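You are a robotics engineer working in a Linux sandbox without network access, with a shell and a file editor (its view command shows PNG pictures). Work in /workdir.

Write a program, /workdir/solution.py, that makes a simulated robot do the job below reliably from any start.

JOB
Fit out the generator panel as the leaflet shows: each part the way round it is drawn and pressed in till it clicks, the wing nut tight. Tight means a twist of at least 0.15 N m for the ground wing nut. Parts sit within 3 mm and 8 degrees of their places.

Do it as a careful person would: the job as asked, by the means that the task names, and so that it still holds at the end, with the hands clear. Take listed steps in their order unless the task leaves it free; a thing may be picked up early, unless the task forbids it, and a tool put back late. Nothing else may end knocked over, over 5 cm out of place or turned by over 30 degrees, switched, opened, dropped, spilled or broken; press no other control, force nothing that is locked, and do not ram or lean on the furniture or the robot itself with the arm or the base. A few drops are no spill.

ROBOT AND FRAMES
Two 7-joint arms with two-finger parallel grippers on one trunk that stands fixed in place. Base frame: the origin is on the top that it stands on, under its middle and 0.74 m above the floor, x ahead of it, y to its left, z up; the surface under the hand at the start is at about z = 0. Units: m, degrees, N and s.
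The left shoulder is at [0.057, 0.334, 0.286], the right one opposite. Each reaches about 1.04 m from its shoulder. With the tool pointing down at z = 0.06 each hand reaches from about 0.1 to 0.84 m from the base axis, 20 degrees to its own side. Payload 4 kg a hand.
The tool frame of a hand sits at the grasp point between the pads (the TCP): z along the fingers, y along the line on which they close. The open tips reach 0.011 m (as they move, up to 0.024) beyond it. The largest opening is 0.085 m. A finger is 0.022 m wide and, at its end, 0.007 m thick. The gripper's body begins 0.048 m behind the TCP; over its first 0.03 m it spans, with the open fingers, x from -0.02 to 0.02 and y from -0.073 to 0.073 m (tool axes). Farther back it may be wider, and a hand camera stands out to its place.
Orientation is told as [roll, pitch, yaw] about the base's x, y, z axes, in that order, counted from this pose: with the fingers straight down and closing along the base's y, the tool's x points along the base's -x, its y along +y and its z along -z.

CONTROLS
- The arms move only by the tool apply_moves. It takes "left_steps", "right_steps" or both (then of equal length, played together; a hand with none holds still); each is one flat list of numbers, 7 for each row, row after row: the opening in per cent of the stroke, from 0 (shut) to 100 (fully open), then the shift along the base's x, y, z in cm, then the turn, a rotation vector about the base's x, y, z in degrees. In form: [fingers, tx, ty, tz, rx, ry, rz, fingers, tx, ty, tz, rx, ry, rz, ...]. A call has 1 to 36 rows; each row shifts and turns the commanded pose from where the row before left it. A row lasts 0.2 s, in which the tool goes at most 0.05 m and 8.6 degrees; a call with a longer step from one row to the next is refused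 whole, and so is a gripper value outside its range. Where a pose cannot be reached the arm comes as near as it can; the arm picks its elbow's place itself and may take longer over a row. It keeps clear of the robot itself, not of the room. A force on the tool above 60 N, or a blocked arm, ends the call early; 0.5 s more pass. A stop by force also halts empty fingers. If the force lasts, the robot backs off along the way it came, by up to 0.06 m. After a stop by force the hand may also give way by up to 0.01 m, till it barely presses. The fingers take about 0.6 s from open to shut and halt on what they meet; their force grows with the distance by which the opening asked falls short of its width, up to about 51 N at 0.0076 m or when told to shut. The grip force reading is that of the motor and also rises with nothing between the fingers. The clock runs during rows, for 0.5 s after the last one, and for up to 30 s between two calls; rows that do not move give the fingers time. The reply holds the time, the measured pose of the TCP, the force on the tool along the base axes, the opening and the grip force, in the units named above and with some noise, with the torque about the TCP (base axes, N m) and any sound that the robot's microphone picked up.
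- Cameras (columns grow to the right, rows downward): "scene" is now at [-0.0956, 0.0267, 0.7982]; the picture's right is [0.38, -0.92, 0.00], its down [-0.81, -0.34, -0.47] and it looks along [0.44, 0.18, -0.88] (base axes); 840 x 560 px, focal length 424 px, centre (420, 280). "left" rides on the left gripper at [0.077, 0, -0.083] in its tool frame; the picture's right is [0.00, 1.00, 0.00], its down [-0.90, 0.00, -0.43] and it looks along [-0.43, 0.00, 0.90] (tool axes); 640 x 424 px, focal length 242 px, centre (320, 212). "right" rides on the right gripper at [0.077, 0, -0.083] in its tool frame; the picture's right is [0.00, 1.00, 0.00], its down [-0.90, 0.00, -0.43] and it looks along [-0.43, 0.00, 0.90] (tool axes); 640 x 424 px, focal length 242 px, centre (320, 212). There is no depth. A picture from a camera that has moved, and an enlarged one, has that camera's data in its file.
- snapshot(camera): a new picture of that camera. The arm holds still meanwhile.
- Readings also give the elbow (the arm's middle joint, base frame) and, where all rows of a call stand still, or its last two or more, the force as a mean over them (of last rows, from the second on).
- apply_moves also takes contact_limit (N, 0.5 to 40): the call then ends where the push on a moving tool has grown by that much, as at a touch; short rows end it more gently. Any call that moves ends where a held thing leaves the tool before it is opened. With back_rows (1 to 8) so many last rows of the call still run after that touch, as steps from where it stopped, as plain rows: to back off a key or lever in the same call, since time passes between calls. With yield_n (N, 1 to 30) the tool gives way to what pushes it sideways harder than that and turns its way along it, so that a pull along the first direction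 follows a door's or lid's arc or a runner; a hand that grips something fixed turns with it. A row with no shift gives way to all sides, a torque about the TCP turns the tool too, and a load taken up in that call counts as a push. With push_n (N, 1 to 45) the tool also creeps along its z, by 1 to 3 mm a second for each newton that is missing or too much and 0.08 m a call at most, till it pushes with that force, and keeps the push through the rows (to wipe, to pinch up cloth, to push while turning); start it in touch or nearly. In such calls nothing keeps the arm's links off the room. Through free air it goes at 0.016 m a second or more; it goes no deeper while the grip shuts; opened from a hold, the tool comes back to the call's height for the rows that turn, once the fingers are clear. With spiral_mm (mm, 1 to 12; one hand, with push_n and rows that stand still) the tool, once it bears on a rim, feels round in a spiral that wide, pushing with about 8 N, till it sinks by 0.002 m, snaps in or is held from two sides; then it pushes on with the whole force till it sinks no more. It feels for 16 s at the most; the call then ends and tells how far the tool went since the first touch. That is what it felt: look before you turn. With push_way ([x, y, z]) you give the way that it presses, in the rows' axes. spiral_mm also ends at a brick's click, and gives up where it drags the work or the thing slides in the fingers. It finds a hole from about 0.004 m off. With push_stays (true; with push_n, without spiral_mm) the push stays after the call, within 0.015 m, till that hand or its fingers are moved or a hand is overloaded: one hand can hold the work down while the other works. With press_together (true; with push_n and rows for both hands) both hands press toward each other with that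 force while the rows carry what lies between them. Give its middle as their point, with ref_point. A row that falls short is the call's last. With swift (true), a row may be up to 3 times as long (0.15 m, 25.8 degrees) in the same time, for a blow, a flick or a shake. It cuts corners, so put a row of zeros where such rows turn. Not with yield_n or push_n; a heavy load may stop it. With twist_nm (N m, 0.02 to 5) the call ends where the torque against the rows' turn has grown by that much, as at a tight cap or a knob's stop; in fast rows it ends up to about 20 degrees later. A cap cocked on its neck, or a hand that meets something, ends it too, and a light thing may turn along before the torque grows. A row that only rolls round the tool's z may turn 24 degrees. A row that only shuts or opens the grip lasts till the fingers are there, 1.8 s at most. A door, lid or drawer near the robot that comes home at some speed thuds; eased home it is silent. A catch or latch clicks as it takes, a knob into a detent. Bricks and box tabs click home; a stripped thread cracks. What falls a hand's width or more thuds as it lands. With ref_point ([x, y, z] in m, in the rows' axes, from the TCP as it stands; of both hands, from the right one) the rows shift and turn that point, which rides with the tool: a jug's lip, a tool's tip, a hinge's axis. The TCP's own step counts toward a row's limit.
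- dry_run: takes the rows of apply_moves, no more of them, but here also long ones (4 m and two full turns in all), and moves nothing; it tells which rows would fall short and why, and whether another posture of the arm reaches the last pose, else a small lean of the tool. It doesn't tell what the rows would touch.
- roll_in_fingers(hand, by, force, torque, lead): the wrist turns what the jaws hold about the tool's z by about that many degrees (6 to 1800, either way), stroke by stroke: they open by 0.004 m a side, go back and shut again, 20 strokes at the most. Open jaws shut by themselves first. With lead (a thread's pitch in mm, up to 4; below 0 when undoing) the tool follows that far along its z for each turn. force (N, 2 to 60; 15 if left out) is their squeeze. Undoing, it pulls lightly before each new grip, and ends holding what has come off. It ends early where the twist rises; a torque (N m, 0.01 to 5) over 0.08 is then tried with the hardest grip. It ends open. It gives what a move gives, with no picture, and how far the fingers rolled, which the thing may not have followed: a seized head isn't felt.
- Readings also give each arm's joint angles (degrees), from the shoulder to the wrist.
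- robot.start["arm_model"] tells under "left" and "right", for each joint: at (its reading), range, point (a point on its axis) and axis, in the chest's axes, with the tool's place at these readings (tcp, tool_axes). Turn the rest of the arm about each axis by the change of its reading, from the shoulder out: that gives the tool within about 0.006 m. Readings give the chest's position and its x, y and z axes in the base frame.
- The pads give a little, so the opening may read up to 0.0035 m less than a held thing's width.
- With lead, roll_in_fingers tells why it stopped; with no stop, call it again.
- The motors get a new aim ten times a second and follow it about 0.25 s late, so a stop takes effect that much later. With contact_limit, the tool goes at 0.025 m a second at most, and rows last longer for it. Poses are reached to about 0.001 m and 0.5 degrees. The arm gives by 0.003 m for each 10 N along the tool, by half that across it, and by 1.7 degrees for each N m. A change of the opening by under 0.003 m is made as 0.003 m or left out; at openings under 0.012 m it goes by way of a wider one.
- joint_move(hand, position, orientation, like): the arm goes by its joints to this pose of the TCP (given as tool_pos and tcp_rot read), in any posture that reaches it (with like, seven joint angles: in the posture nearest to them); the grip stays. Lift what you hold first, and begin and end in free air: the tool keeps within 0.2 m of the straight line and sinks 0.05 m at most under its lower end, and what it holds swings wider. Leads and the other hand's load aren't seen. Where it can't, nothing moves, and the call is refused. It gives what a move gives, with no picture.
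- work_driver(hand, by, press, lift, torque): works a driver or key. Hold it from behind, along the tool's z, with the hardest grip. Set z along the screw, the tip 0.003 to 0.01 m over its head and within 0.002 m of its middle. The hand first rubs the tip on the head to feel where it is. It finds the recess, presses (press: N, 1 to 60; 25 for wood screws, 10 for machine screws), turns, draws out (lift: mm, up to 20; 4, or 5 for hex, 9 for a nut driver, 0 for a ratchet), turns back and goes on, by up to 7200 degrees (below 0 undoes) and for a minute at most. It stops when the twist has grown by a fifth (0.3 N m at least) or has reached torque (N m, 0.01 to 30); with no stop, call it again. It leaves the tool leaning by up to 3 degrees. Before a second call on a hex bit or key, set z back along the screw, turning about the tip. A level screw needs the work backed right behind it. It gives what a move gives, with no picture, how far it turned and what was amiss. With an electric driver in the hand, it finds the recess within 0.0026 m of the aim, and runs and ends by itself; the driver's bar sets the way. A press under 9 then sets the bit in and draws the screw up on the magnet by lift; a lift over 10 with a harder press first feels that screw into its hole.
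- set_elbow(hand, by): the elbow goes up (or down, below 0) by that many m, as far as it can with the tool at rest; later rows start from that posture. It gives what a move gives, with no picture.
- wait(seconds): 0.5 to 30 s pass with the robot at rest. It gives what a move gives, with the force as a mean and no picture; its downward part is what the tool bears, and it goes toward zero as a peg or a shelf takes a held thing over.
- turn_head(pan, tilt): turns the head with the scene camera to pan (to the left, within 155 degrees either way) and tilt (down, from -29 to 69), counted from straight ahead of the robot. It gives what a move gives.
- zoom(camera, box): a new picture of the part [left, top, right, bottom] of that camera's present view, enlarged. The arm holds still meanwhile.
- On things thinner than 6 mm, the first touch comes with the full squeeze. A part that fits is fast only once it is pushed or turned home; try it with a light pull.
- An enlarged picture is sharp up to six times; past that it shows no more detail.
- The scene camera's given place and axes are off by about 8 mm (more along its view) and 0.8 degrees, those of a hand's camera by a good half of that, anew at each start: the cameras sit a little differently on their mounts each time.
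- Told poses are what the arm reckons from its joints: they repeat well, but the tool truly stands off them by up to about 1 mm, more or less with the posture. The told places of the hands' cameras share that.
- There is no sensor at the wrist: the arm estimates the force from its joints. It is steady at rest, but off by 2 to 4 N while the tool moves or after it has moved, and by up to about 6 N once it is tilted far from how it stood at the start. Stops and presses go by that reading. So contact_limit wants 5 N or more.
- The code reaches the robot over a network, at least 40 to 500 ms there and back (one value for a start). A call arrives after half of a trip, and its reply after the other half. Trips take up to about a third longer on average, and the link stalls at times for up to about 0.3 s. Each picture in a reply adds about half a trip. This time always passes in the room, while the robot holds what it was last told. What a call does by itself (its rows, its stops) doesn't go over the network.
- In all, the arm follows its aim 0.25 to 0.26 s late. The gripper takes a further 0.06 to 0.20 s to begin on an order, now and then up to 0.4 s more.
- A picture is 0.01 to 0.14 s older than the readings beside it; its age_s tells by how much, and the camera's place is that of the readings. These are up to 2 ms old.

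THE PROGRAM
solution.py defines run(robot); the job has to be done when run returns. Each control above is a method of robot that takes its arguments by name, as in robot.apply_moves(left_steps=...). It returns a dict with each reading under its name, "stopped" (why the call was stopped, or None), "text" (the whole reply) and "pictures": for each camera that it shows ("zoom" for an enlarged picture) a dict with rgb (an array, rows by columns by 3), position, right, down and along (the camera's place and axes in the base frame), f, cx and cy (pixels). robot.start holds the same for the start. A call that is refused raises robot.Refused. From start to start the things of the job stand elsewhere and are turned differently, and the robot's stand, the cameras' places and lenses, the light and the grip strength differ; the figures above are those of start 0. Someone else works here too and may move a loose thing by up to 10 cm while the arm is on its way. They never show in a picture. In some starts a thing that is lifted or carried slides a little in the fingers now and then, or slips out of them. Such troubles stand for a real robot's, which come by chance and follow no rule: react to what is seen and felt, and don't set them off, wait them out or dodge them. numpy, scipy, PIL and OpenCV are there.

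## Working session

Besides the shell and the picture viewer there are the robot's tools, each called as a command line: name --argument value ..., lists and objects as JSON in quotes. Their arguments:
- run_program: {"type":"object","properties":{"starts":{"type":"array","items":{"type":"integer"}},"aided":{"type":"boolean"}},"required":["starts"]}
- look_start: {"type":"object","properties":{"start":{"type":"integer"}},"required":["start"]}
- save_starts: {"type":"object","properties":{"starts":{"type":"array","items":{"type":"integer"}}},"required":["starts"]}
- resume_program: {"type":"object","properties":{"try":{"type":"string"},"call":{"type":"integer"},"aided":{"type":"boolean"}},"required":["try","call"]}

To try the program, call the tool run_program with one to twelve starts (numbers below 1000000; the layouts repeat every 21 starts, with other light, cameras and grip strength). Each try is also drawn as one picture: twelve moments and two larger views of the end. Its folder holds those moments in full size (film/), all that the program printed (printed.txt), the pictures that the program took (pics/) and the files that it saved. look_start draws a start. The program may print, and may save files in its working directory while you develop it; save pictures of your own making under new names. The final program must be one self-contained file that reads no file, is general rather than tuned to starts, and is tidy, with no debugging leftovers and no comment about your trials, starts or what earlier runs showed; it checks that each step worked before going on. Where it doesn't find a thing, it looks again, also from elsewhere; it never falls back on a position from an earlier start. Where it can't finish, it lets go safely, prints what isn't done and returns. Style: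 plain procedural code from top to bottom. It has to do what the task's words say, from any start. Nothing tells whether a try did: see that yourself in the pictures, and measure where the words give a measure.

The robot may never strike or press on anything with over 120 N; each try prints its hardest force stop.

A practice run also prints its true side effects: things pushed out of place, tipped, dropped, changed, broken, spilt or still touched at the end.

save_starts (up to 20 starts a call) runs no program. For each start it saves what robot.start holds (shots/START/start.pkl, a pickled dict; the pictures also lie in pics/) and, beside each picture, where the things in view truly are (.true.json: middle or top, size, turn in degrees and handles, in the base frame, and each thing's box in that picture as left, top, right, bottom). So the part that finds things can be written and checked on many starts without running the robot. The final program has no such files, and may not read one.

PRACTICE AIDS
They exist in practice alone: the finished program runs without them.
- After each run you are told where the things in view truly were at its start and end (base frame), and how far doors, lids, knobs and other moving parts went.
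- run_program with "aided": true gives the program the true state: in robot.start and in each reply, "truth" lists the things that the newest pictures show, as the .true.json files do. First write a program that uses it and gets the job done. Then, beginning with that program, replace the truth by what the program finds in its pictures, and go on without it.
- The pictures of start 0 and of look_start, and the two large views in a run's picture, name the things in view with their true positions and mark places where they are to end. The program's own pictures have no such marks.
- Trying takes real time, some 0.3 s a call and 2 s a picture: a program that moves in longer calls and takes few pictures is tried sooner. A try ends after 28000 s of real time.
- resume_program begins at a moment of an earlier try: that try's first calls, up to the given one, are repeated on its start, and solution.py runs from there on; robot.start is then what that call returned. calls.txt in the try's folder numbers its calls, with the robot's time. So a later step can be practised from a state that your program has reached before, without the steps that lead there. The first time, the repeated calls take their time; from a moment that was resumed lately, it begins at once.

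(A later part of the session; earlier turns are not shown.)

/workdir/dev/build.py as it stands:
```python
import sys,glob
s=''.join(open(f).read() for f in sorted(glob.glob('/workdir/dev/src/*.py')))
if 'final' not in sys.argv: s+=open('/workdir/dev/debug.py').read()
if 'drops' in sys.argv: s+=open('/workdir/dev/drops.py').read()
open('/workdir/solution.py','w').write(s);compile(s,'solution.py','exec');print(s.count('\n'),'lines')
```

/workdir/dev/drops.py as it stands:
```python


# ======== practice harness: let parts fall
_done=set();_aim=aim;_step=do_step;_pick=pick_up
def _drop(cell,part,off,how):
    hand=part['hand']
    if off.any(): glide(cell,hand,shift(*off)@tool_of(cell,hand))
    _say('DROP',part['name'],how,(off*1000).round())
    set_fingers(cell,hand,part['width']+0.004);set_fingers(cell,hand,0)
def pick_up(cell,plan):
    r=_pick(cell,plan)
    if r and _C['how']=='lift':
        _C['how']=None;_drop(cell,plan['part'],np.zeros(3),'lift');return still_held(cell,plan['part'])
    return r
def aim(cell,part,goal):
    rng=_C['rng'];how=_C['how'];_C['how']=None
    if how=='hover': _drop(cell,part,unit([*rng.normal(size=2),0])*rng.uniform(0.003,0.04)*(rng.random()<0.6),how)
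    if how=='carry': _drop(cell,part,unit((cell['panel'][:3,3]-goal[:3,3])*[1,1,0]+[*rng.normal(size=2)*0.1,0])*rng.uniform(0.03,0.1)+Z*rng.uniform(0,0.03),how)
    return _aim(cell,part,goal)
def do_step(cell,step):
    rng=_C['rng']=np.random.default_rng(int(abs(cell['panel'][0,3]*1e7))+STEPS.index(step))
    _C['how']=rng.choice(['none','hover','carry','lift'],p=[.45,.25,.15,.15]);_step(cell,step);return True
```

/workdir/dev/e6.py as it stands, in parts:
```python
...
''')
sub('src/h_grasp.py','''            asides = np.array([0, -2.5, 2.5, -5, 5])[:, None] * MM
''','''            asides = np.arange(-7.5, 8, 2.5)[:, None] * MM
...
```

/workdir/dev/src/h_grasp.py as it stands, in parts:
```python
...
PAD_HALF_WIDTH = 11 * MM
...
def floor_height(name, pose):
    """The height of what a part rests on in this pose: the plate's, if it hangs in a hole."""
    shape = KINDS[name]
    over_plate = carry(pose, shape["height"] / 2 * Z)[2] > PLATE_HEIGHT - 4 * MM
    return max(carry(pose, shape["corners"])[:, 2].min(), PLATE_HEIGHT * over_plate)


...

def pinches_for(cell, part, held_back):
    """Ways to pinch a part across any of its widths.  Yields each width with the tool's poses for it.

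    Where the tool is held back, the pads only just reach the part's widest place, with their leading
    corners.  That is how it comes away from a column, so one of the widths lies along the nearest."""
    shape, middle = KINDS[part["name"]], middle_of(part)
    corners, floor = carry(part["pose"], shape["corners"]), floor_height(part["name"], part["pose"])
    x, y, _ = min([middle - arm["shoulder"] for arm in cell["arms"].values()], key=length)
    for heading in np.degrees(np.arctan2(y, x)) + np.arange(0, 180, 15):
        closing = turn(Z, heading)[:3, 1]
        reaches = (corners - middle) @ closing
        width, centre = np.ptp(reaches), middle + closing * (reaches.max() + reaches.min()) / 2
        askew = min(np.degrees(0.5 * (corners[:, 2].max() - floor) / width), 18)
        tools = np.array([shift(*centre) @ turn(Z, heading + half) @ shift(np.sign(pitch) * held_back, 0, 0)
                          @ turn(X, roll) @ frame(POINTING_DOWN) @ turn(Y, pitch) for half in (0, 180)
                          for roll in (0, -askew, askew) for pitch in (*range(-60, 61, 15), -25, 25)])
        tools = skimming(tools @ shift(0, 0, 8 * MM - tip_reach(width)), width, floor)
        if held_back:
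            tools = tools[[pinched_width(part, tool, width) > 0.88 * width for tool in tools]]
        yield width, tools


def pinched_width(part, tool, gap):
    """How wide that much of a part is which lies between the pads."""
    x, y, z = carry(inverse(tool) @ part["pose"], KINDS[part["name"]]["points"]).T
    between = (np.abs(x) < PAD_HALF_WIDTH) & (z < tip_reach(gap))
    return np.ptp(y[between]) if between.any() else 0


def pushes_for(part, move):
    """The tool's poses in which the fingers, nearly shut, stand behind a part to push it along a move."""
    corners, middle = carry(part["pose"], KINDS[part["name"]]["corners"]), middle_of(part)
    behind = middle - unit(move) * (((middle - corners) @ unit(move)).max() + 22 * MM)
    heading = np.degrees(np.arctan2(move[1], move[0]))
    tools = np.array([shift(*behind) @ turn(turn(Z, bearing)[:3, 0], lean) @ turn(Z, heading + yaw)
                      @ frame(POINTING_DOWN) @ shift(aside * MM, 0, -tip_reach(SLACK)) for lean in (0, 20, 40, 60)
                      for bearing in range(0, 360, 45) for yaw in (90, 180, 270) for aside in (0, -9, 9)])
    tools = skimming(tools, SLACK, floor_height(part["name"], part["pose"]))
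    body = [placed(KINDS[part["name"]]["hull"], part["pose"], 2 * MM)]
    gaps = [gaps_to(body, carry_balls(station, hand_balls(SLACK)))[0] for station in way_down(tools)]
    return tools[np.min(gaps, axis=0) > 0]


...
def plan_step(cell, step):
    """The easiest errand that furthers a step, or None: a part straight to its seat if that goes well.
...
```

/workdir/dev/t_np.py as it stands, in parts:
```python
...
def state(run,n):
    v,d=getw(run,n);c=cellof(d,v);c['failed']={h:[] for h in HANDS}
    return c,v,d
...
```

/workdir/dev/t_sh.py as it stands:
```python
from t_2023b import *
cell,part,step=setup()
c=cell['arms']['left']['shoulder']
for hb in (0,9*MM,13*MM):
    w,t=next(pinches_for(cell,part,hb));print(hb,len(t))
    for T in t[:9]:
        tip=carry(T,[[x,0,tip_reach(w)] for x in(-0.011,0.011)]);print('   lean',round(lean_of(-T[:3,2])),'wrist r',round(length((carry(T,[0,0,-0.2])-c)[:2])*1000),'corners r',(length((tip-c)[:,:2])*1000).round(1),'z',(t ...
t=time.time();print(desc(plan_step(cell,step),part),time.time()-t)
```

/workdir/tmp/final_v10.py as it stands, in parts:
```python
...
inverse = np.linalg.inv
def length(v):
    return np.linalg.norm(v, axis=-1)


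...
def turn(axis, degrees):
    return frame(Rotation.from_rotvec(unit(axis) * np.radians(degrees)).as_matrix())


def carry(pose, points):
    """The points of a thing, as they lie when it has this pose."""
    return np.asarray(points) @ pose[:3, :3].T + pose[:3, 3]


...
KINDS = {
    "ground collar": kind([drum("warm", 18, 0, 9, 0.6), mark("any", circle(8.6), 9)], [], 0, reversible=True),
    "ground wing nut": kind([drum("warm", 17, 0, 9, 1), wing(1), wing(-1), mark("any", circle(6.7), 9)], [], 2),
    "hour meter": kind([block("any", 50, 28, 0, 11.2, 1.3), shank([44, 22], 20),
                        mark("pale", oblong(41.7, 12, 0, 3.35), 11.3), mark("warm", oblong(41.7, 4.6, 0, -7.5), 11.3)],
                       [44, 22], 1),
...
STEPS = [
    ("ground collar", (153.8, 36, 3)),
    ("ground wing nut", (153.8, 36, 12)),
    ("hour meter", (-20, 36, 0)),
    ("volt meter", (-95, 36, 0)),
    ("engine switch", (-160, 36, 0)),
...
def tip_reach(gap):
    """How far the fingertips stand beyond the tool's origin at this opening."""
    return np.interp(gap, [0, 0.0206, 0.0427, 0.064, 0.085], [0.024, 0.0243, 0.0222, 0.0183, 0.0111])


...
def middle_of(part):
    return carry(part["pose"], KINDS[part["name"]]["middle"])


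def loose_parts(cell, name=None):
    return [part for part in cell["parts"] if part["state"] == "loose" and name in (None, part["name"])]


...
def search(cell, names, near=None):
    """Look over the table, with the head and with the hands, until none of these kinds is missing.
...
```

```bash
cd /workdir/dev; python3 - <<'E'
p='src/h_grasp.py';s=open(p).read()
a=s.index('def pinches_for');b=s.index('        closing = turn(Z, heading)')
s=s[:a]+'''def pinched_width(part, tool, gap):
    """The width of as much of a part as lies between the pads."""
    x, y, z = carry(inverse(tool) @ part["pose"], KINDS[part["name"]]["points"]).T
    between = (np.abs(x) < PAD_HALF_WIDTH) & (z < tip_reach(gap))
    return np.ptp(y[between]) if between.any() else 0


def pinches_for(cell, part, held_back):
    """Ways to pinch a part across any of its widths.  Yields each width with the tool's poses for it.

    One of the widths lies along the side of a column that is close by, or else along the panel.  Where
    the tool is held back, only the pads' leading corners reach the part's widest place."""
    middle, floor = middle_of(part), floor_height(part["name"], part["pose"])
    corners = carry(part["pose"], KINDS[part["name"]]["corners"])
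    from_columns = [(middle - arm["shoulder"])[:2] for arm in cell["arms"].values()]
    x, y = next((way for way in from_columns if length(way) < 0.1), cell["panel"][:2, 0])
    for heading in np.degrees(np.arctan2(y, x)) + np.arange(0, 180, 15):
'''+s[b:]
a=s.index('def pinched_width',s.index('def pinches_for'));b=s.index('def pushes_for')
s=s[:a]+s[b:]
open(p,'w').write(s)
E
diff ../tmp/src_v10/h_grasp.py src/h_grasp.py
cat > t_reg.py <<'E'
# old against new planner on saved states in which a shunt was planned
from t_np import *
import re
old={};exec(open('/workdir/tmp/final_v10.py').read(),old)
cases=[]
for f in sorted(glob.glob('/workdir/runs/03*/log.txt')):
    run=f.split('/')[-2];w=None;step=None;seen=set()
    for l in open(f):
        m=re.search(r"=== STEP \('(.*?)', \((.*?)\)\)",l)
        if m: step=[s for s in STEPS if s[0]==m[1] and str(tuple(s[1]))[1:-1]==m[2]][0]
        if (' plan ' in l and ('shunt' in l or 'None' in l)) and step not in seen: seen.add(step);want=step;cases.append([run,None,step])
        m=re.search(r' w(\d\d\d)',l)
        if m: w=int(m[1])
        if cases and cases[-1][0]==run and cases[-1][1] is None: cases[-1][1]=w
print(len(cases),'cases')
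def s(p): return 'NONE' if p is None else '%s %.0f %s w%.0f'%(p['hand'][0],p['cost'],(p['move'][:2]*1000).round() if 'move' in p else 'grasp',p['width']*1000)
t0=time.time()
for run,w,step in cases[int(sys.argv[1])::2][::-1]:
    if time.time()-t0>300: break
    for k in (1,2,3):
        try: cell,v,d=state(run,w+k)
        except Exception: continue
        if loose_parts(cell,step[0]): break
    else: continue
    t=time.time();a=old['plan_step'](cell,step);t1=time.time();b=plan_step(cell,step)
    print(run,w+k,step[0][-12:],'| old',s(a),'%.0fs'%(t1-t),'| new',s(b),'%.0fs'%(time.time()-t1),flush=True)
E
export OMP_NUM_THREADS=1 OPENBLAS_NUM_THREADS=1; (python3 t_reg.py 0 > ../tmp/sw0.txt 2>&1 & python3 t_reg.py 1 > ../tmp/sw1.txt 2>&1; wait); cat ../tmp/sw0.txt ../tmp/sw1.txt; python3 t_sh.py | tail -1
```

```text
173,177c173,189
< def pinches_for(part):
<     """Ways to pinch a part across any of its widths.  Yields each width with the tool's poses for it."""
<     corners, middle = carry(part["pose"], KINDS[part["name"]]["corners"]), middle_of(part)
<     floor = floor_height(part["name"], part["pose"])
<     for heading in range(0, 180, 15):
---
> def pinched_width(part, tool, gap):
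>     """The width of as much of a part as lies between the pads."""
>     x, y, z = carry(inverse(tool) @ part["pose"], KINDS[part["name"]]["points"]).T
>     between = (np.abs(x) < PAD_HALF_WIDTH) & (z < tip_reach(gap))
>     return np.ptp(y[between]) if between.any() else 0
> 
> 
> def pinches_for(cell, part, held_back):
>     """Ways to pinch a part across any of its widths.  Yields each width with the tool's poses for it.
> 
>     One of the widths lies along the side of a column that is close by, or else along the panel.  Where
>     the tool is held back, only the pads' leading corners reach the part's widest place."""
>     middle, floor = middle_of(part), floor_height(part["name"], part["pose"])
>     corners = carry(part["pose"], KINDS[part["name"]]["corners"])
>     from_columns = [(middle - arm["shoulder"])[:2] for arm in cell["arms"].values()]
>     x, y = next((way for way in from_columns if length(way) < 0.1), cell["panel"][:2, 0])
>     for heading in np.degrees(np.arctan2(y, x)) + np.arange(0, 180, 15):
182,185c194,200
<         tools = np.array([shift(*centre) @ turn(Z, heading + half) @ turn(X, roll) @ frame(POINTING_DOWN)
<                           @ turn(Y, pitch) for half in (0, 180) for roll in (0, -askew, askew)
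<                           for pitch in range(-60, 61, 15)])
<         yield width, skimming(tools @ shift(0, 0, 8 * MM - tip_reach(width)), width, floor)
---
>         tools = np.array([shift(*centre) @ turn(Z, heading + half) @ shift(np.sign(pitch) * held_back, 0, 0)
>                           @ turn(X, roll) @ frame(POINTING_DOWN) @ turn(Y, pitch) for half in (0, 180)
>                           for roll in (0, -askew, askew) for pitch in (*range(-60, 61, 15), -25, 25)])
>         tools = skimming(tools @ shift(0, 0, 8 * MM - tip_reach(width)), width, floor)
>         if held_back:
>             tools = tools[[pinched_width(part, tool, width) > 0.88 * width for tool in tools]]
>         yield width, tools
208,209c223,226
< def shunt_by(cell, hand, part, width, tools, slanted, moves, onward):
<     """The easiest way for a hand to come to one of these tool poses and to make one of the moves from there."""
---
> def shunt_by(cell, hand, part, width, tools, slanted, moves, onward, held_back=0):
>     """The easiest way for a hand to come to one of these tool poses and to make one of the moves from there.
> 
>     A tool that is held back has to go backward, so that the part can't wedge between it and what lies beyond."""
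220c237,239
<     costs += length(joints - joints_of(cell, hand)) / 120
---
>     costs += length(joints - joints_of(cell, hand)) / 120 + 1000 * held_back
>     if held_back:
>         costs[(tools[:, :3, 2] * unit(moves[chosen])).sum(1) >= -0.85 * length(tools[:, :2, 2])] = np.inf
231,232c250,254
<     plans = [shunt_by(cell, hand, part, width, tools, slanted, moves, onward + 100 * width)
<              for hand in HANDS for width, tools in pinches_for(part) for slanted in (False, True)]
---
>     for held_back in np.array([0, 5, 9, 11, 13, 14, 15, 16]) * MM:
>         plans = [shunt_by(cell, hand, part, width, tools, slanted, moves, onward + 100 * width, held_back)
>                  for width, tools in pinches_for(cell, part, held_back) for hand in HANDS for slanted in (False, True)]
>         if np.isfinite(easiest(plans)["cost"]):
>             break
2 cases
031_start110 82 eset breaker | old r 30 [-57.  57.] w42 6s | new r 30 [-57.  57.] w42 6s
2 cases
039_start107 51 hour meter | old r 1 grasp w50 0s | new r 1 grasp w50 0s
right 55.6 move [ 21. -77.] lean 30 w 22 sl 0 9.516694068908691
```

```bash
cd /workdir/dev; sed -i "s#runs/03\*/log.txt#runs/0[23]*/log.txt#; s#('shunt' in l or 'None' in l)#('shunt' in l or 'None' in l or 'push' in l)#" t_reg.py; export OMP_NUM_THREADS=1 OPENBLAS_NUM_THREADS=1; (python3 t_reg.py 0 > ../tmp/sw0.txt 2>&1 & python3 t_reg.py 1 > ../tmp/sw1.txt 2>&1; wait); cat ../tmp/sw0.txt ../tmp/sw1.txt | cut -c1-170; python3 build.py final; cd ..; awk 'length>120' solution.py | wc -l; python3 -m pyflakes solution.py 2>&1 | head; grep -cE "_say|HARNESS|truth|pickle" solution.py; md5sum solution.py; cp solution.py tmp/final_v11.py; rm -rf tmp/src_v11; cp -r dev/src tmp/src_v11
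```

```text
36 cases
031_start110 82 eset breaker | old r 30 [-57.  57.] w42 5s | new r 30 [-57.  57.] w42 6s
026_start68 86 eset breaker | old r 30 [-57.  57.] w42 5s | new r 30 [-57.  57.] w42 6s
026_start47 77 eset breaker | old r 29 [-57.  57.] w42 5s | new r 29 [-57.  57.] w42 6s
024_start36 67 eset breaker | old r 32 [-21. -77.] w42 4s | new r 31 [-21. -77.] w42 4s
023_start27 69 eset breaker | old l 24 grasp w34 2s | new l 24 grasp w34 2s
023_start23 40 und wing nut | old l 18 grasp w17 0s | new l 18 grasp w17 0s
022_start19 225 cessory port | old l 23 grasp w31 3s | new l 23 grasp w31 3s
022_start10 60 und wing nut | old r 17 grasp w34 1s | new r 17 grasp w34 0s
36 cases
039_start107 51 hour meter | old r 1 grasp w50 0s | new r 1 grasp w50 0s
026_start78 72 eset breaker | old r 32 [-21. -77.] w42 4s | new r 31 [-21. -77.] w42 4s
026_start57 63 eset breaker | old r 32 [-21. -77.] w42 4s | new r 31 [-21. -77.] w42 4s
026_start36 74 eset breaker | old r 33 [-21. -77.] w42 4s | new r 31 [-21. -77.] w42 4s
023_start32 32 round collar | old l 11 grasp w18 0s | new l 11 grasp w18 0s
023_start26 73 eset breaker | old r 29 [-77. -21.] w41 5s | new r 29 [-77. -21.] w42 6s
022_start9 219 und wing nut | old l 30 [ 57. -57.] w25 4s | new l 30 [ 57. -57.] w25 4s
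022_start6 304 eset breaker | old l 26 grasp w34 5s | new r 26 [77. 21.] w41 5s
022_start19 124 eset breaker | old r 24 [-9. 34.] w38 8s | new r 24 [-9. 34.] w38 8s
2180 lines
0
python3.13: No module named pyflakes
0
ca2b0e2dc96a216534bbfd3e97bf8823  solution.py
```

run_program --starts '[3007,3008,3009,3010,3011,3012,3013,3014,3015,3016,3017,3018]' --aided false

```text
start 3007: the program ran to its end; ended at 906 s after 480 calls; force stops 0; side effects: none; picture: runs/046_start3007/film.png
truly, at the start (base frame, m): ground collar middle [0.621, 0.182, 0.005], turned 98.0 degrees; square outlet middle [0.418, -0.161, 0.017], turned -73.0 degrees; square outlet middle [0.202, 0.256, 0.017], turned 93.0 degrees; reset breaker middle [0.83, 0.04, 0.011], turned 69.0 degrees; reset breaker middle [0.751, 0.133, 0.011], turned -137.0 degrees; round outlet middle [0.516, -0.185, 0.019], turned 100.0 degrees; accessory port middle [0.704, -0.159, 0.017], turned 170.0 degrees; engine switch middle [0.19, -0.075, 0.014], turned -80.0 degrees; volt meter middle [0.064, 0.104, 0.018], turned -137.0 degrees; hour meter middle [0.302, -0.148, 0.016], turned -62.0 degrees; green pilot light middle [0.198, 0.129, 0.013], turned -14.0 degrees; orange pilot light middle [0.277, 0.15, 0.013], turned 96.0 degrees; dust cap middle [0.617, 0.128, 0.009], turned -126.0 degrees; ground wing nut middle [0.763, -0.034, 0.009], turned 48.0 degrees; generator panel leaflet middle [0.535, 0.318, 0.133], turned -3.0 degrees
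truly, at the end (base frame, m): ground collar middle [0.654, 0.031, 0.05], turned 99.0 degrees; square outlet middle [0.345, -0.041, 0.037], turned 0.0 degrees; square outlet middle [0.41, -0.041, 0.037], turned 0.0 degrees; reset breaker middle [0.465, -0.041, 0.042], turned -1.0 degrees; reset breaker middle [0.589, -0.041, 0.042], turned 0.0 degrees; round outlet middle [0.527, -0.041, 0.035], turned 120.0 degrees; accessory port middle [0.648, -0.041, 0.037], turned -163.0 degrees; engine switch middle [0.34, 0.031, 0.042], turned 1.0 degrees; volt meter middle [0.405, 0.031, 0.036], turned 0.0 degrees; hour meter middle [0.48, 0.031, 0.038], turned 0.0 degrees; green pilot light middle [0.542, 0.031, 0.042], turned -74.0 degrees; orange pilot light middle [0.589, 0.031, 0.042], turned 66.0 degrees; dust cap middle [0.648, -0.041, 0.054], turned -156.0 degrees; ground wing nut middle [0.655, 0.031, 0.063], turned 17.0 degrees; generator panel leaflet middle [0.535, 0.318, 0.133], turned -3.0 degrees
The wing nut is tight at 0.45 N m.
The hour meter slipped from the fingers.
The reset breaker slipped from the fingers.
All parts are fitted.

start 3008: the program ran to its end; ended at 950 s after 516 calls; force stops 0; side effects: none; picture: runs/046_start3008/film.png
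truly, at the start (base frame, m): ground collar middle [0.031, 0.115, 0.005], turned -35.0 degrees; square outlet middle [0.573, 0.265, 0.017], turned 176.0 degrees; square outlet middle [0.711, 0.348, 0.017], turned -138.0 degrees; reset breaker middle [0.299, -0.019, 0.011], turned -127.0 degrees; reset breaker middle [0.142, 0.173, 0.011], turned 100.0 degrees; round outlet middle [0.326, -0.161, 0.019], turned 134.0 degrees; accessory port middle [0.198, -0.035, 0.017], turned -99.0 degrees; engine switch middle [0.564, 0.39, 0.014], turned 45.0 degrees; volt meter middle [0.238, 0.513, 0.018], turned 65.0 degrees; hour meter middle [0.18, 0.392, 0.016], turned -144.0 degrees; green pilot light middle [0.667, 0.531, 0.013], turned 158.0 degrees; orange pilot light middle [0.468, 0.463, 0.013], turned 12.0 degrees; dust cap middle [0.066, 0.072, 0.009], turned 50.0 degrees; ground wing nut middle [0.102, -0.046, 0.009], turned -12.0 degrees; generator panel leaflet middle [0.598, 0.048, 0.133], turned -143.0 degrees
truly, at the end (base frame, m): ground collar middle [0.266, 0.081, 0.05], turned -80.0 degrees; square outlet middle [0.388, 0.305, 0.037], turned -135.0 degrees; square outlet middle [0.434, 0.351, 0.037], turned -135.0 degrees; reset breaker middle [0.349, 0.266, 0.042], turned 45.0 degrees; reset breaker middle [0.262, 0.178, 0.042], turned 45.0 degrees; round outlet middle [0.305, 0.222, 0.035], turned -136.0 degrees; accessory port middle [0.22, 0.137, 0.037], turned -86.0 degrees; engine switch middle [0.489, 0.303, 0.042], turned -135.0 degrees; volt meter middle [0.443, 0.257, 0.036], turned -135.0 degrees; hour meter middle [0.39, 0.204, 0.038], turned -135.0 degrees; green pilot light middle [0.346, 0.161, 0.042], turned 114.0 degrees; orange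 pilot light middle [0.313, 0.127, 0.042], turned -33.0 degrees; dust cap middle [0.22, 0.137, 0.054], turned 34.0 degrees; ground wing nut middle [0.266, 0.081, 0.063], turned -64.0 degrees
The wing nut is tight at 0.51 N m.
All parts are fitted.

start 3009: the program ran to its end; ended at 1002 s after 505 calls; force stops 0; side effects: none; picture: runs/046_start3009/film.png
truly, at the start (base frame, m): ground collar middle [0.335, -0.078, 0.005], turned 42.0 degrees; square outlet middle [0.543, 0.253, 0.017], turned -76.0 degrees; square outlet middle [0.253, 0.414, 0.017], turned -121.0 degrees; reset breaker middle [0.33, -0.147, 0.011], turned -163.0 degrees; reset breaker middle [0.066, -0.062, 0.011], turned -23.0 degrees; round outlet middle [0.312, -0.226, 0.019], turned 54.0 degrees; accessory port middle [0.08, 0.213, 0.017], turned -81.0 degrees; engine switch middle [0.205, 0.355, 0.014], turned 172.0 degrees; volt meter middle [0.52, 0.433, 0.018], turned 100.0 degrees; hour meter middle [0.401, 0.059, 0.016], turned 58.0 degrees; green pilot light middle [0.415, 0.127, 0.013], turned 64.0 degrees; orange pilot light middle [0.51, 0.148, 0.013], turned 87.0 degrees; dust cap middle [0.292, -0.01, 0.009], turned 9.0 degrees; ground wing nut middle [-0.037, -0.124, 0.009], turned -62.0 degrees; generator panel leaflet middle [0.593, -0.011, 0.133], turned -131.0 degrees
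truly, at the end (base frame, m): ground collar middle [0.196, 0.01, 0.05], turned 57.0 degrees; square outlet middle [0.363, 0.28, 0.037], turned -135.0 degrees; square outlet middle [0.317, 0.234, 0.037], turned -135.0 degrees; reset breaker middle [0.279, 0.195, 0.042], turned 46.0 degrees; reset breaker middle [0.191, 0.108, 0.042], turned 45.0 degrees; round outlet middle [0.235, 0.151, 0.035], turned 104.0 degrees; accessory port middle [0.149, 0.066, 0.037], turned 29.0 degrees; engine switch middle [0.418, 0.233, 0.042], turned -135.0 degrees; volt meter middle [0.372, 0.187, 0.036], turned -135.0 degrees; hour meter middle [0.319, 0.134, 0.038], turned -135.0 degrees; green pilot light middle [0.275, 0.09, 0.042], turned 19.0 degrees; orange pilot light middle [0.242, 0.057, 0.042], turned 74.0 degrees; dust cap middle [0.149, 0.066, 0.054], turned 25.0 degrees; ground wing nut middle [0.195, 0.01, 0.063], turned -35.0 degrees
The wing nut is tight at 0.52 N m.
All parts are fitted.

start 3010: the program ran to its end; ended at 932 s after 440 calls; force stops 0; side effects: none; picture: runs/046_start3010/film.png
truly, at the start (base frame, m): ground collar middle [0.345, -0.304, 0.005], turned 89.0 degrees; square outlet middle [0.476, 0.641, 0.017], turned 48.0 degrees; square outlet middle [0.434, 0.448, 0.017], turned -38.0 degrees; reset breaker middle [0.118, -0.03, 0.011], turned -48.0 degrees; reset breaker middle [0.392, -0.076, 0.011], turned 147.0 degrees; round outlet middle [0.216, -0.088, 0.019], turned -10.0 degrees; accessory port middle [0.252, -0.163, 0.017], turned 88.0 degrees; volt meter middle [0.383, 0.525, 0.018], turned -51.0 degrees; hour meter middle [0.447, 0.274, 0.016], turned -123.0 degrees; green pilot light middle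 [0.174, 0.259, 0.013], turned 135.0 degrees; orange pilot light middle [0.416, 0.374, 0.013], turned 59.0 degrees; dust cap middle [0.113, 0.145, 0.009], turned 129.0 degrees; ground wing nut middle [0.323, -0.166, 0.009], turned -113.0 degrees; generator panel leaflet middle [0.622, 0.295, 0.133], turned -93.0 degrees
truly, at the end (base frame, m): ground collar middle [0.331, 0.046, 0.05], turned 120.0 degrees; square outlet middle [0.259, 0.29, 0.037], turned -90.0 degrees; square outlet middle [0.259, 0.355, 0.037], turned -90.0 degrees; reset breaker middle [0.259, 0.111, 0.042], turned -90.0 degrees; reset breaker middle [0.259, 0.235, 0.042], turned -90.0 degrees; round outlet middle [0.259, 0.173, 0.035], turned 30.0 degrees; accessory port middle [0.259, 0.052, 0.037], turned 117.0 degrees; engine switch middle [0.331, 0.36, 0.042], turned -91.0 degrees; volt meter middle [0.331, 0.295, 0.036], turned -90.0 degrees; hour meter middle [0.331, 0.22, 0.038], turned -90.0 degrees; green pilot light middle [0.331, 0.158, 0.042], turned -164.0 degrees; orange pilot light middle [0.331, 0.111, 0.042], turned -1.0 degrees; dust cap middle [0.259, 0.052, 0.054], turned 101.0 degrees; ground wing nut middle [0.331, 0.045, 0.063], turned -69.0 degrees
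The wing nut is tight at 0.48 N m.
All parts are fitted.

start 3011: the program ran to its end; ended at 964 s after 517 calls; force stops 0; side effects: none; picture: runs/046_start3011/film.png
truly, at the start (base frame, m): ground collar middle [0.415, -0.053, 0.005], turned 110.0 degrees; square outlet middle [0.119, 0.251, 0.017], turned 17.0 degrees; square outlet middle [0.444, 0.205, 0.017], turned 65.0 degrees; reset breaker middle [0.12, 0.088, 0.011], turned 170.0 degrees; reset breaker middle [0.02, 0.145, 0.011], turned 56.0 degrees; round outlet middle [0.539, -0.161, 0.019], turned -9.0 degrees; accessory port middle [0.24, -0.3, 0.017], turned -22.0 degrees; engine switch middle [0.251, 0.472, 0.014], turned -116.0 degrees; volt meter middle [0.435, 0.625, 0.018], turned 113.0 degrees; hour meter middle [0.305, 0.615, 0.016], turned -66.0 degrees; orange pilot light middle [0.195, 0.442, 0.013], turned -109.0 degrees; dust cap middle [0.456, -0.093, 0.009], turned 2.0 degrees; ground wing nut middle [0.429, 0.135, 0.009], turned -169.0 degrees; generator panel leaflet middle [0.608, 0.247, 0.133], turned -97.0 degrees
truly, at the end (base frame, m): ground collar middle [0.331, 0.046, 0.05], turned 110.0 degrees; square outlet middle [0.259, 0.29, 0.037], turned -90.0 degrees; square outlet middle [0.259, 0.355, 0.037], turned -90.0 degrees; reset breaker middle [0.259, 0.235, 0.042], turned 90.0 degrees; reset breaker middle [0.259, 0.111, 0.042], turned -90.0 degrees; round outlet middle [0.259, 0.173, 0.035], turned 30.0 degrees; accessory port middle [0.259, 0.052, 0.037], turned -19.0 degrees; engine switch middle [0.331, 0.36, 0.042], turned -90.0 degrees; volt meter middle [0.331, 0.295, 0.036], turned -90.0 degrees; hour meter middle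 [0.331, 0.22, 0.038], turned -90.0 degrees; green pilot light middle [0.331, 0.158, 0.042], turned -93.0 degrees; orange pilot light middle [0.331, 0.111, 0.042], turned 90.0 degrees; dust cap middle [0.259, 0.052, 0.054], turned -27.0 degrees; ground wing nut middle [0.331, 0.045, 0.063], turned -74.0 degrees
The wing nut is tight at 0.46 N m.
The orange pilot light slipped from the fingers.
All parts are fitted.

start 3012: the program ran to its end; ended at 932 s after 505 calls; force stops 0; side effects: none; picture: runs/046_start3012/film.png
truly, at the start (base frame, m): ground collar middle [0.373, 0.17, 0.005], turned -23.0 degrees; square outlet middle [0.858, 0.088, 0.017], turned 76.0 degrees; square outlet middle [0.697, -0.061, 0.017], turned 118.0 degrees; reset breaker middle [0.179, 0.13, 0.011], turned -6.0 degrees; reset breaker middle [-0.049, 0.09, 0.011], turned -23.0 degrees; round outlet middle [0.227, -0.217, 0.019], turned 23.0 degrees; accessory port middle [0.438, 0.216, 0.017], turned 72.0 degrees; engine switch middle [0.765, 0.008, 0.014], turned 151.0 degrees; volt meter middle [0.924, -0.025, 0.018], turned 150.0 degrees; hour meter middle [0.737, 0.177, 0.016], turned -37.0 degrees; green pilot light middle [0.75, -0.182, 0.013], turned -47.0 degrees; orange pilot light middle [0.801, -0.089, 0.013], turned -9.0 degrees; dust cap middle [0.059, -0.127, 0.009], turned 57.0 degrees; ground wing nut middle [0.099, 0.048, 0.009], turned -86.0 degrees; generator panel leaflet middle [0.494, -0.287, 0.133], turned 179.0 degrees
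truly, at the end (base frame, m): ground collar middle [0.246, -0.032, 0.05], turned -23.0 degrees; square outlet middle [0.49, 0.041, 0.037], turned 180.0 degrees; square outlet middle [0.555, 0.041, 0.037], turned -180.0 degrees; reset breaker middle [0.311, 0.041, 0.042], turned 0.0 degrees; reset breaker middle [0.435, 0.041, 0.042], turned 0.0 degrees; round outlet middle [0.373, 0.041, 0.035], turned 60.0 degrees; accessory port middle [0.252, 0.041, 0.037], turned -167.0 degrees; engine switch middle [0.56, -0.031, 0.042], turned -180.0 degrees; volt meter middle [0.495, -0.031, 0.036], turned -180.0 degrees; hour meter middle [0.42, -0.031, 0.038], turned 180.0 degrees; green pilot light middle [0.358, -0.031, 0.042], turned 72.0 degrees; orange pilot light middle [0.311, -0.031, 0.042], turned 141.0 degrees; dust cap middle [0.252, 0.041, 0.054], turned 87.0 degrees; ground wing nut middle [0.245, -0.031, 0.063], turned -72.0 degrees; generator panel leaflet middle [0.494, -0.287, 0.133], turned 179.0 degrees
The wing nut is tight at 0.47 N m.
The accessory port slipped from the fingers.
All parts are fitted.

start 3013: the program ran to its end; ended at 988 s after 510 calls; force stops 0; side effects: none; picture: runs/046_start3013/film.png
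truly, at the start (base frame, m): ground collar middle [0.101, 0.152, 0.005], turned -31.0 degrees; square outlet middle [0.425, 0.216, 0.017], turned 100.0 degrees; square outlet middle [0.205, 0.517, 0.017], turned -122.0 degrees; reset breaker middle [0.162, 0.247, 0.011], turned -5.0 degrees; reset breaker middle [0.499, 0.122, 0.011], turned -91.0 degrees; round outlet middle [0.125, -0.193, 0.019], turned -145.0 degrees; accessory port middle [0.497, 0.216, 0.017], turned -55.0 degrees; engine switch middle [0.496, 0.428, 0.014], turned -11.0 degrees; volt meter middle [0.281, 0.542, 0.018], turned 65.0 degrees; hour meter middle [0.162, 0.328, 0.016], turned 56.0 degrees; green pilot light middle [0.426, 0.449, 0.013], turned 166.0 degrees; orange pilot light middle [0.328, 0.635, 0.013], turned 90.0 degrees; dust cap middle [0.184, -0.027, 0.009], turned -133.0 degrees; ground wing nut middle [0.336, 0.02, 0.009], turned -85.0 degrees; generator panel leaflet middle [0.641, 0.269, 0.133], turned -91.0 degrees
truly, at the end (base frame, m): ground collar middle [0.331, 0.096, 0.05], turned -61.0 degrees; square outlet middle [0.259, 0.34, 0.037], turned -90.0 degrees; square outlet middle [0.259, 0.405, 0.037], turned -90.0 degrees; reset breaker middle [0.259, 0.161, 0.042], turned 90.0 degrees; reset breaker middle [0.259, 0.285, 0.042], turned -90.0 degrees; round outlet middle [0.259, 0.223, 0.035], turned 151.0 degrees; accessory port middle [0.259, 0.102, 0.037], turned -74.0 degrees; engine switch middle [0.331, 0.41, 0.042], turned -90.0 degrees; volt meter middle [0.331, 0.345, 0.036], turned -90.0 degrees; hour meter middle [0.331, 0.27, 0.038], turned -90.0 degrees; green pilot light middle [0.331, 0.208, 0.042], turned 107.0 degrees; orange pilot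 light middle [0.331, 0.161, 0.042], turned 0.0 degrees; dust cap middle [0.259, 0.102, 0.054], turned -164.0 degrees; ground wing nut middle [0.331, 0.095, 0.063], turned -80.0 degrees
The wing nut is tight at 0.47 N m.
The accessory port slipped from the fingers.
All parts are fitted.

start 3014: the program ran to its end; ended at 1030 s after 501 calls; force stops 0; side effects: none; picture: runs/046_start3014/film.png
truly, at the start (base frame, m): square outlet middle [0.107, 0.224, 0.017], turned -53.0 degrees; square outlet middle [0.235, 0.45, 0.017], turned -56.0 degrees; reset breaker middle [0.11, 0.078, 0.011], turned -38.0 degrees; reset breaker middle [0.385, 0.092, 0.011], turned -180.0 degrees; round outlet middle [0.156, -0.248, 0.019], turned 146.0 degrees; accessory port middle [0.354, -0.02, 0.017], turned 44.0 degrees; engine switch middle [0.317, 0.53, 0.014], turned -175.0 degrees; volt meter middle [0.107, 0.509, 0.018], turned -8.0 degrees; hour meter middle [0.513, 0.426, 0.016], turned 96.0 degrees; green pilot light middle [0.242, 0.521, 0.013], turned 61.0 degrees; orange pilot light middle [0.252, 0.579, 0.013], turned 157.0 degrees; dust cap middle [0.301, -0.098, 0.009], turned -157.0 degrees; ground wing nut middle [0.322, -0.257, 0.009], turned 110.0 degrees; generator panel leaflet middle [0.568, 0.098, 0.133], turned -89.0 degrees
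truly, at the end (base frame, m): ground collar middle [0.282, 0.046, 0.05], turned 71.0 degrees; square outlet middle [0.209, 0.29, 0.037], turned -90.0 degrees; square outlet middle [0.209, 0.355, 0.037], turned -89.0 degrees; reset breaker middle [0.209, 0.235, 0.042], turned 90.0 degrees; reset breaker middle [0.209, 0.111, 0.042], turned -90.0 degrees; round outlet middle [0.209, 0.173, 0.035], turned 31.0 degrees; accessory port middle [0.209, 0.052, 0.037], turned 45.0 degrees; engine switch middle [0.281, 0.36, 0.042], turned -90.0 degrees; volt meter middle [0.281, 0.295, 0.036], turned -90.0 degrees; hour meter middle [0.281, 0.22, 0.038], turned -90.0 degrees; green pilot light middle [0.281, 0.158, 0.042], turned -59.0 degrees; orange pilot light middle [0.281, 0.111, 0.042], turned 65.0 degrees; dust cap middle [0.209, 0.052, 0.054], turned 173.0 degrees; ground wing nut middle [0.281, 0.045, 0.063], turned 165.0 degrees
The wing nut is tight at 0.48 N m.
The reset breaker slipped from the fingers.
All parts are fitted.

start 3015: the program ran to its end; ended at 947 s after 471 calls; force stops 0; side effects: none; picture: runs/046_start3015/film.png
truly, at the start (base frame, m): ground collar middle [0.414, 0.223, 0.005], turned 153.0 degrees; square outlet middle [0.108, 0.186, 0.017], turned 107.0 degrees; square outlet middle [0.315, 0.541, 0.017], turned 35.0 degrees; reset breaker middle [0.178, 0.141, 0.011], turned 153.0 degrees; reset breaker middle [0.555, -0.103, 0.011], turned -32.0 degrees; round outlet middle [0.296, -0.228, 0.019], turned -116.0 degrees; accessory port middle [0.226, -0.178, 0.017], turned 155.0 degrees; engine switch middle [0.438, 0.39, 0.014], turned -74.0 degrees; volt meter middle [0.176, 0.612, 0.018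], turned -114.0 degrees; hour meter middle [0.47, 0.329, 0.016], turned 105.0 degrees; green pilot light middle [0.493, 0.407, 0.013], turned -6.0 degrees; orange pilot light middle [0.547, 0.548, 0.013], turned 118.0 degrees; dust cap middle [0.475, 0.025, 0.009], turned 32.0 degrees; ground wing nut middle [0.198, -0.041, 0.009], turned 57.0 degrees; generator panel leaflet middle [0.623, 0.236, 0.133], turned -90.0 degrees
truly, at the end (base frame, m): ground collar middle [0.331, 0.046, 0.05], turned -179.0 degrees; square outlet middle [0.259, 0.29, 0.037], turned -90.0 degrees; square outlet middle [0.259, 0.355, 0.037], turned -90.0 degrees; reset breaker middle [0.259, 0.111, 0.042], turned 89.0 degrees; reset breaker middle [0.259, 0.235, 0.042], turned -91.0 degrees; round outlet middle [0.259, 0.173, 0.035], turned -90.0 degrees; accessory port middle [0.259, 0.052, 0.037], turned 158.0 degrees; engine switch middle [0.331, 0.36, 0.042], turned -90.0 degrees; volt meter middle [0.331, 0.295, 0.036], turned -90.0 degrees; hour meter middle [0.331, 0.22, 0.038], turned -90.0 degrees; green pilot light middle [0.331, 0.158, 0.042], turned -35.0 degrees; orange pilot light middle [0.331, 0.111, 0.042], turned 62.0 degrees; dust cap middle [0.259, 0.052, 0.054], turned -28.0 degrees; ground wing nut middle [0.331, 0.045, 0.063], turned 103.0 degrees
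The wing nut is tight at 0.50 N m.
All parts are fitted.

start 3016: the program ran to its end; ended at 844 s after 455 calls; force stops 0; side effects: none; picture: runs/046_start3016/film.png
truly, at the start (base frame, m): ground collar middle [0.18, -0.234, 0.005], turned -88.0 degrees; square outlet middle [0.159, 0.551, 0.017], turned 55.0 degrees; square outlet middle [0.095, 0.22, 0.017], turned -165.0 degrees; reset breaker middle [0.433, -0.044, 0.011], turned -168.0 degrees; reset breaker middle [0.437, 0.063, 0.011], turned -99.0 degrees; round outlet middle [0.152, 0.103, 0.019], turned 133.0 degrees; accessory port middle [0.097, -0.001, 0.017], turned -59.0 degrees; engine switch middle [0.38, 0.632, 0.014], turned -109.0 degrees; volt meter middle [0.338, 0.493, 0.018], turned -9.0 degrees; hour meter middle [0.485, 0.543, 0.016], turned 155.0 degrees; green pilot light middle [0.332, 0.565, 0.013], turned -65.0 degrees; orange pilot light middle [0.319, 0.622, 0.013], turned 164.0 degrees; dust cap middle [0.163, -0.046, 0.009], turned 89.0 degrees; ground wing nut middle [0.284, -0.225, 0.009], turned 43.0 degrees; generator panel leaflet middle [0.635, 0.247, 0.133], turned -94.0 degrees
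truly, at the end (base frame, m): ground collar middle [0.331, 0.046, 0.05], turned -58.0 degrees; square outlet middle [0.259, 0.355, 0.037], turned -90.0 degrees; square outlet middle [0.259, 0.29, 0.037], turned -90.0 degrees; reset breaker middle [0.259, 0.111, 0.042], turned -90.0 degrees; reset breaker middle [0.259, 0.235, 0.042], turned -91.0 degrees; round outlet middle [0.259, 0.173, 0.035], turned 150.0 degrees; accessory port middle [0.259, 0.052, 0.037], turned -57.0 degrees; engine switch middle [0.331, 0.36, 0.042], turned -90.0 degrees; volt meter middle [0.331, 0.295, 0.036], turned -90.0 degrees; hour meter middle [0.331, 0.22, 0.038], turned -90.0 degrees; green pilot light middle [0.331, 0.158, 0.042], turned 146.0 degrees; orange pilot light middle [0.331, 0.111, 0.042], turned 75.0 degrees; dust cap middle [0.259, 0.052, 0.054], turned 59.0 degrees; ground wing nut middle [0.331, 0.045, 0.063], turned -166.0 degrees
The wing nut is tight at 0.48 N m.
All parts are fitted.

start 3017: the program ran to its end; ended at 1216 s after 605 calls; force stops 0; side effects: none; picture: runs/046_start3017/film.png
truly, at the start (base frame, m): ground collar middle [0.459, 0.093, 0.005], turned -90.0 degrees; square outlet middle [0.433, 0.322, 0.017], turned -137.0 degrees; square outlet middle [0.379, 0.505, 0.017], turned 22.0 degrees; reset breaker middle [0.258, -0.172, 0.011], turned 16.0 degrees; reset breaker middle [0.191, 0.006, 0.011], turned -170.0 degrees; round outlet middle [0.192, -0.086, 0.019], turned 120.0 degrees; accessory port middle [0.464, -0.028, 0.017], turned 7.0 degrees; engine switch middle [0.293, 0.624, 0.014], turned 124.0 degrees; volt meter middle [0.143, 0.222, 0.018], turned 60.0 degrees; hour meter middle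 [0.478, 0.533, 0.016], turned -177.0 degrees; green pilot light middle [0.23, 0.504, 0.013], turned 157.0 degrees; orange pilot light middle [0.509, 0.466, 0.013], turned 38.0 degrees; dust cap middle [0.288, -0.1, 0.009], turned -95.0 degrees; ground wing nut middle [0.285, -0.238, 0.009], turned 70.0 degrees; generator panel leaflet middle [0.602, 0.167, 0.133], turned -91.0 degrees
truly, at the end (base frame, m): ground collar middle [0.331, 0.046, 0.05], turned -90.0 degrees; square outlet middle [0.259, 0.355, 0.037], turned -90.0 degrees; square outlet middle [0.259, 0.29, 0.037], turned -90.0 degrees; reset breaker middle [0.259, 0.111, 0.042], turned 90.0 degrees; reset breaker middle [0.259, 0.235, 0.042], turned -90.0 degrees; round outlet middle [0.259, 0.173, 0.035], turned 150.0 degrees; accessory port middle [0.259, 0.052, 0.037], turned 17.0 degrees; engine switch middle [0.331, 0.36, 0.042], turned -90.0 degrees; volt meter middle [0.331, 0.295, 0.036], turned -90.0 degrees; hour meter middle [0.331, 0.22, 0.038], turned -90.0 degrees; green pilot light middle [0.331, 0.158, 0.042], turned 37.0 degrees; orange pilot light middle [0.331, 0.111, 0.042], turned -22.0 degrees; dust cap middle [0.259, 0.052, 0.054], turned -95.0 degrees; ground wing nut middle [0.331, 0.045, 0.063], turned 167.0 degrees
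The wing nut is tight at 0.48 N m.
The reset breaker slipped from the fingers.
The reset breaker slipped from the fingers.
The reset breaker slipped from the fingers.
The reset breaker slipped from the fingers.
All parts are fitted.

start 3018: the program ran to its end; ended at 938 s after 501 calls; force stops 0; side effects: none; picture: runs/046_start3018/film.png
truly, at the start (base frame, m): ground collar middle [0.108, 0.078, 0.005], turned 19.0 degrees; square outlet middle [0.539, 0.524, 0.017], turned -174.0 degrees; square outlet middle [0.438, 0.466, 0.017], turned 152.0 degrees; reset breaker middle [0.141, 0.331, 0.011], turned 120.0 degrees; reset breaker middle [0.105, -0.078, 0.011], turned 174.0 degrees; round outlet middle [0.138, 0.16, 0.019], turned -62.0 degrees; accessory port middle [0.194, -0.08, 0.017], turned 135.0 degrees; engine switch middle [0.324, 0.582, 0.014], turned 106.0 degrees; volt meter middle [0.418, 0.374, 0.018], turned -140.0 degrees; hour meter middle [0.354, 0.645, 0.016], turned -121.0 degrees; green pilot light middle [0.26, 0.59, 0.013], turned 154.0 degrees; dust cap middle [0.414, 0.031, 0.009], turned 23.0 degrees; ground wing nut middle [0.286, -0.006, 0.009], turned -116.0 degrees; generator panel leaflet middle [0.591, 0.216, 0.133], turned -93.0 degrees
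truly, at the end (base frame, m): ground collar middle [0.331, 0.146, 0.05], turned 18.0 degrees; square outlet middle [0.259, 0.455, 0.037], turned -90.0 degrees; square outlet middle [0.259, 0.39, 0.037], turned -90.0 degrees; reset breaker middle [0.259, 0.211, 0.042], turned 90.0 degrees; reset breaker middle [0.259, 0.335, 0.042], turned -90.0 degrees; round outlet middle [0.259, 0.273, 0.035], turned -90.0 degrees; accessory port middle [0.259, 0.152, 0.037], turned 135.0 degrees; engine switch middle [0.331, 0.46, 0.042], turned -90.0 degrees; volt meter middle [0.331, 0.395, 0.036], turned -90.0 degrees; hour meter middle [0.331, 0.32, 0.038], turned -90.0 degrees; green pilot light middle [0.331, 0.258, 0.042], turned 64.0 degrees; orange pilot light middle [0.331, 0.211, 0.042], turned 87.0 degrees; dust cap middle [0.259, 0.152, 0.054], turned 52.0 degrees; ground wing nut middle [0.331, 0.145, 0.063], turned -84.0 degrees
The wing nut is tight at 0.53 N m.
The engine switch slipped from the fingers.
All parts are fitted.
```

```bash
cd /workdir; md5sum solution.py tmp/final_v11.py runs/046_start3007/solution.py runs/046_start3018/solution.py; cat runs/046_*/printed.txt | grep -c slipped; grep -l slipped runs/046_*/printed.txt | wc -l; python3 - <<'E'
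import glob,cv2,numpy as np
ims=[]
for d in sorted(glob.glob('/workdir/runs/046_*')):
    im=cv2.imread(d+'/film.png');h,w=im.shape[:2]
    f=sorted(glob.glob(d+'/film/*.png'))[-1];e=cv2.imread(f)
    e=cv2.resize(e,(640,int(640*e.shape[0]/e.shape[1])),interpolation=cv2.INTER_AREA)
    cv2.putText(e,d[-4:],(8,28),0,0.9,(0,0,255),2);ims.append(e)
print(im.shape,e.shape)
cv2.imwrite('/workdir/tmp/end46.png',np.vstack([np.hstack(ims[i:i+3]) for i in range(0,12,3)]))
E
```

```text
ca2b0e2dc96a216534bbfd3e97bf8823  solution.py
ca2b0e2dc96a216534bbfd3e97bf8823  tmp/final_v11.py
ca2b0e2dc96a216534bbfd3e97bf8823  runs/046_start3007/solution.py
ca2b0e2dc96a216534bbfd3e97bf8823  runs/046_start3018/solution.py
11
7
(1000, 1280, 3) (400, 640, 3)
```

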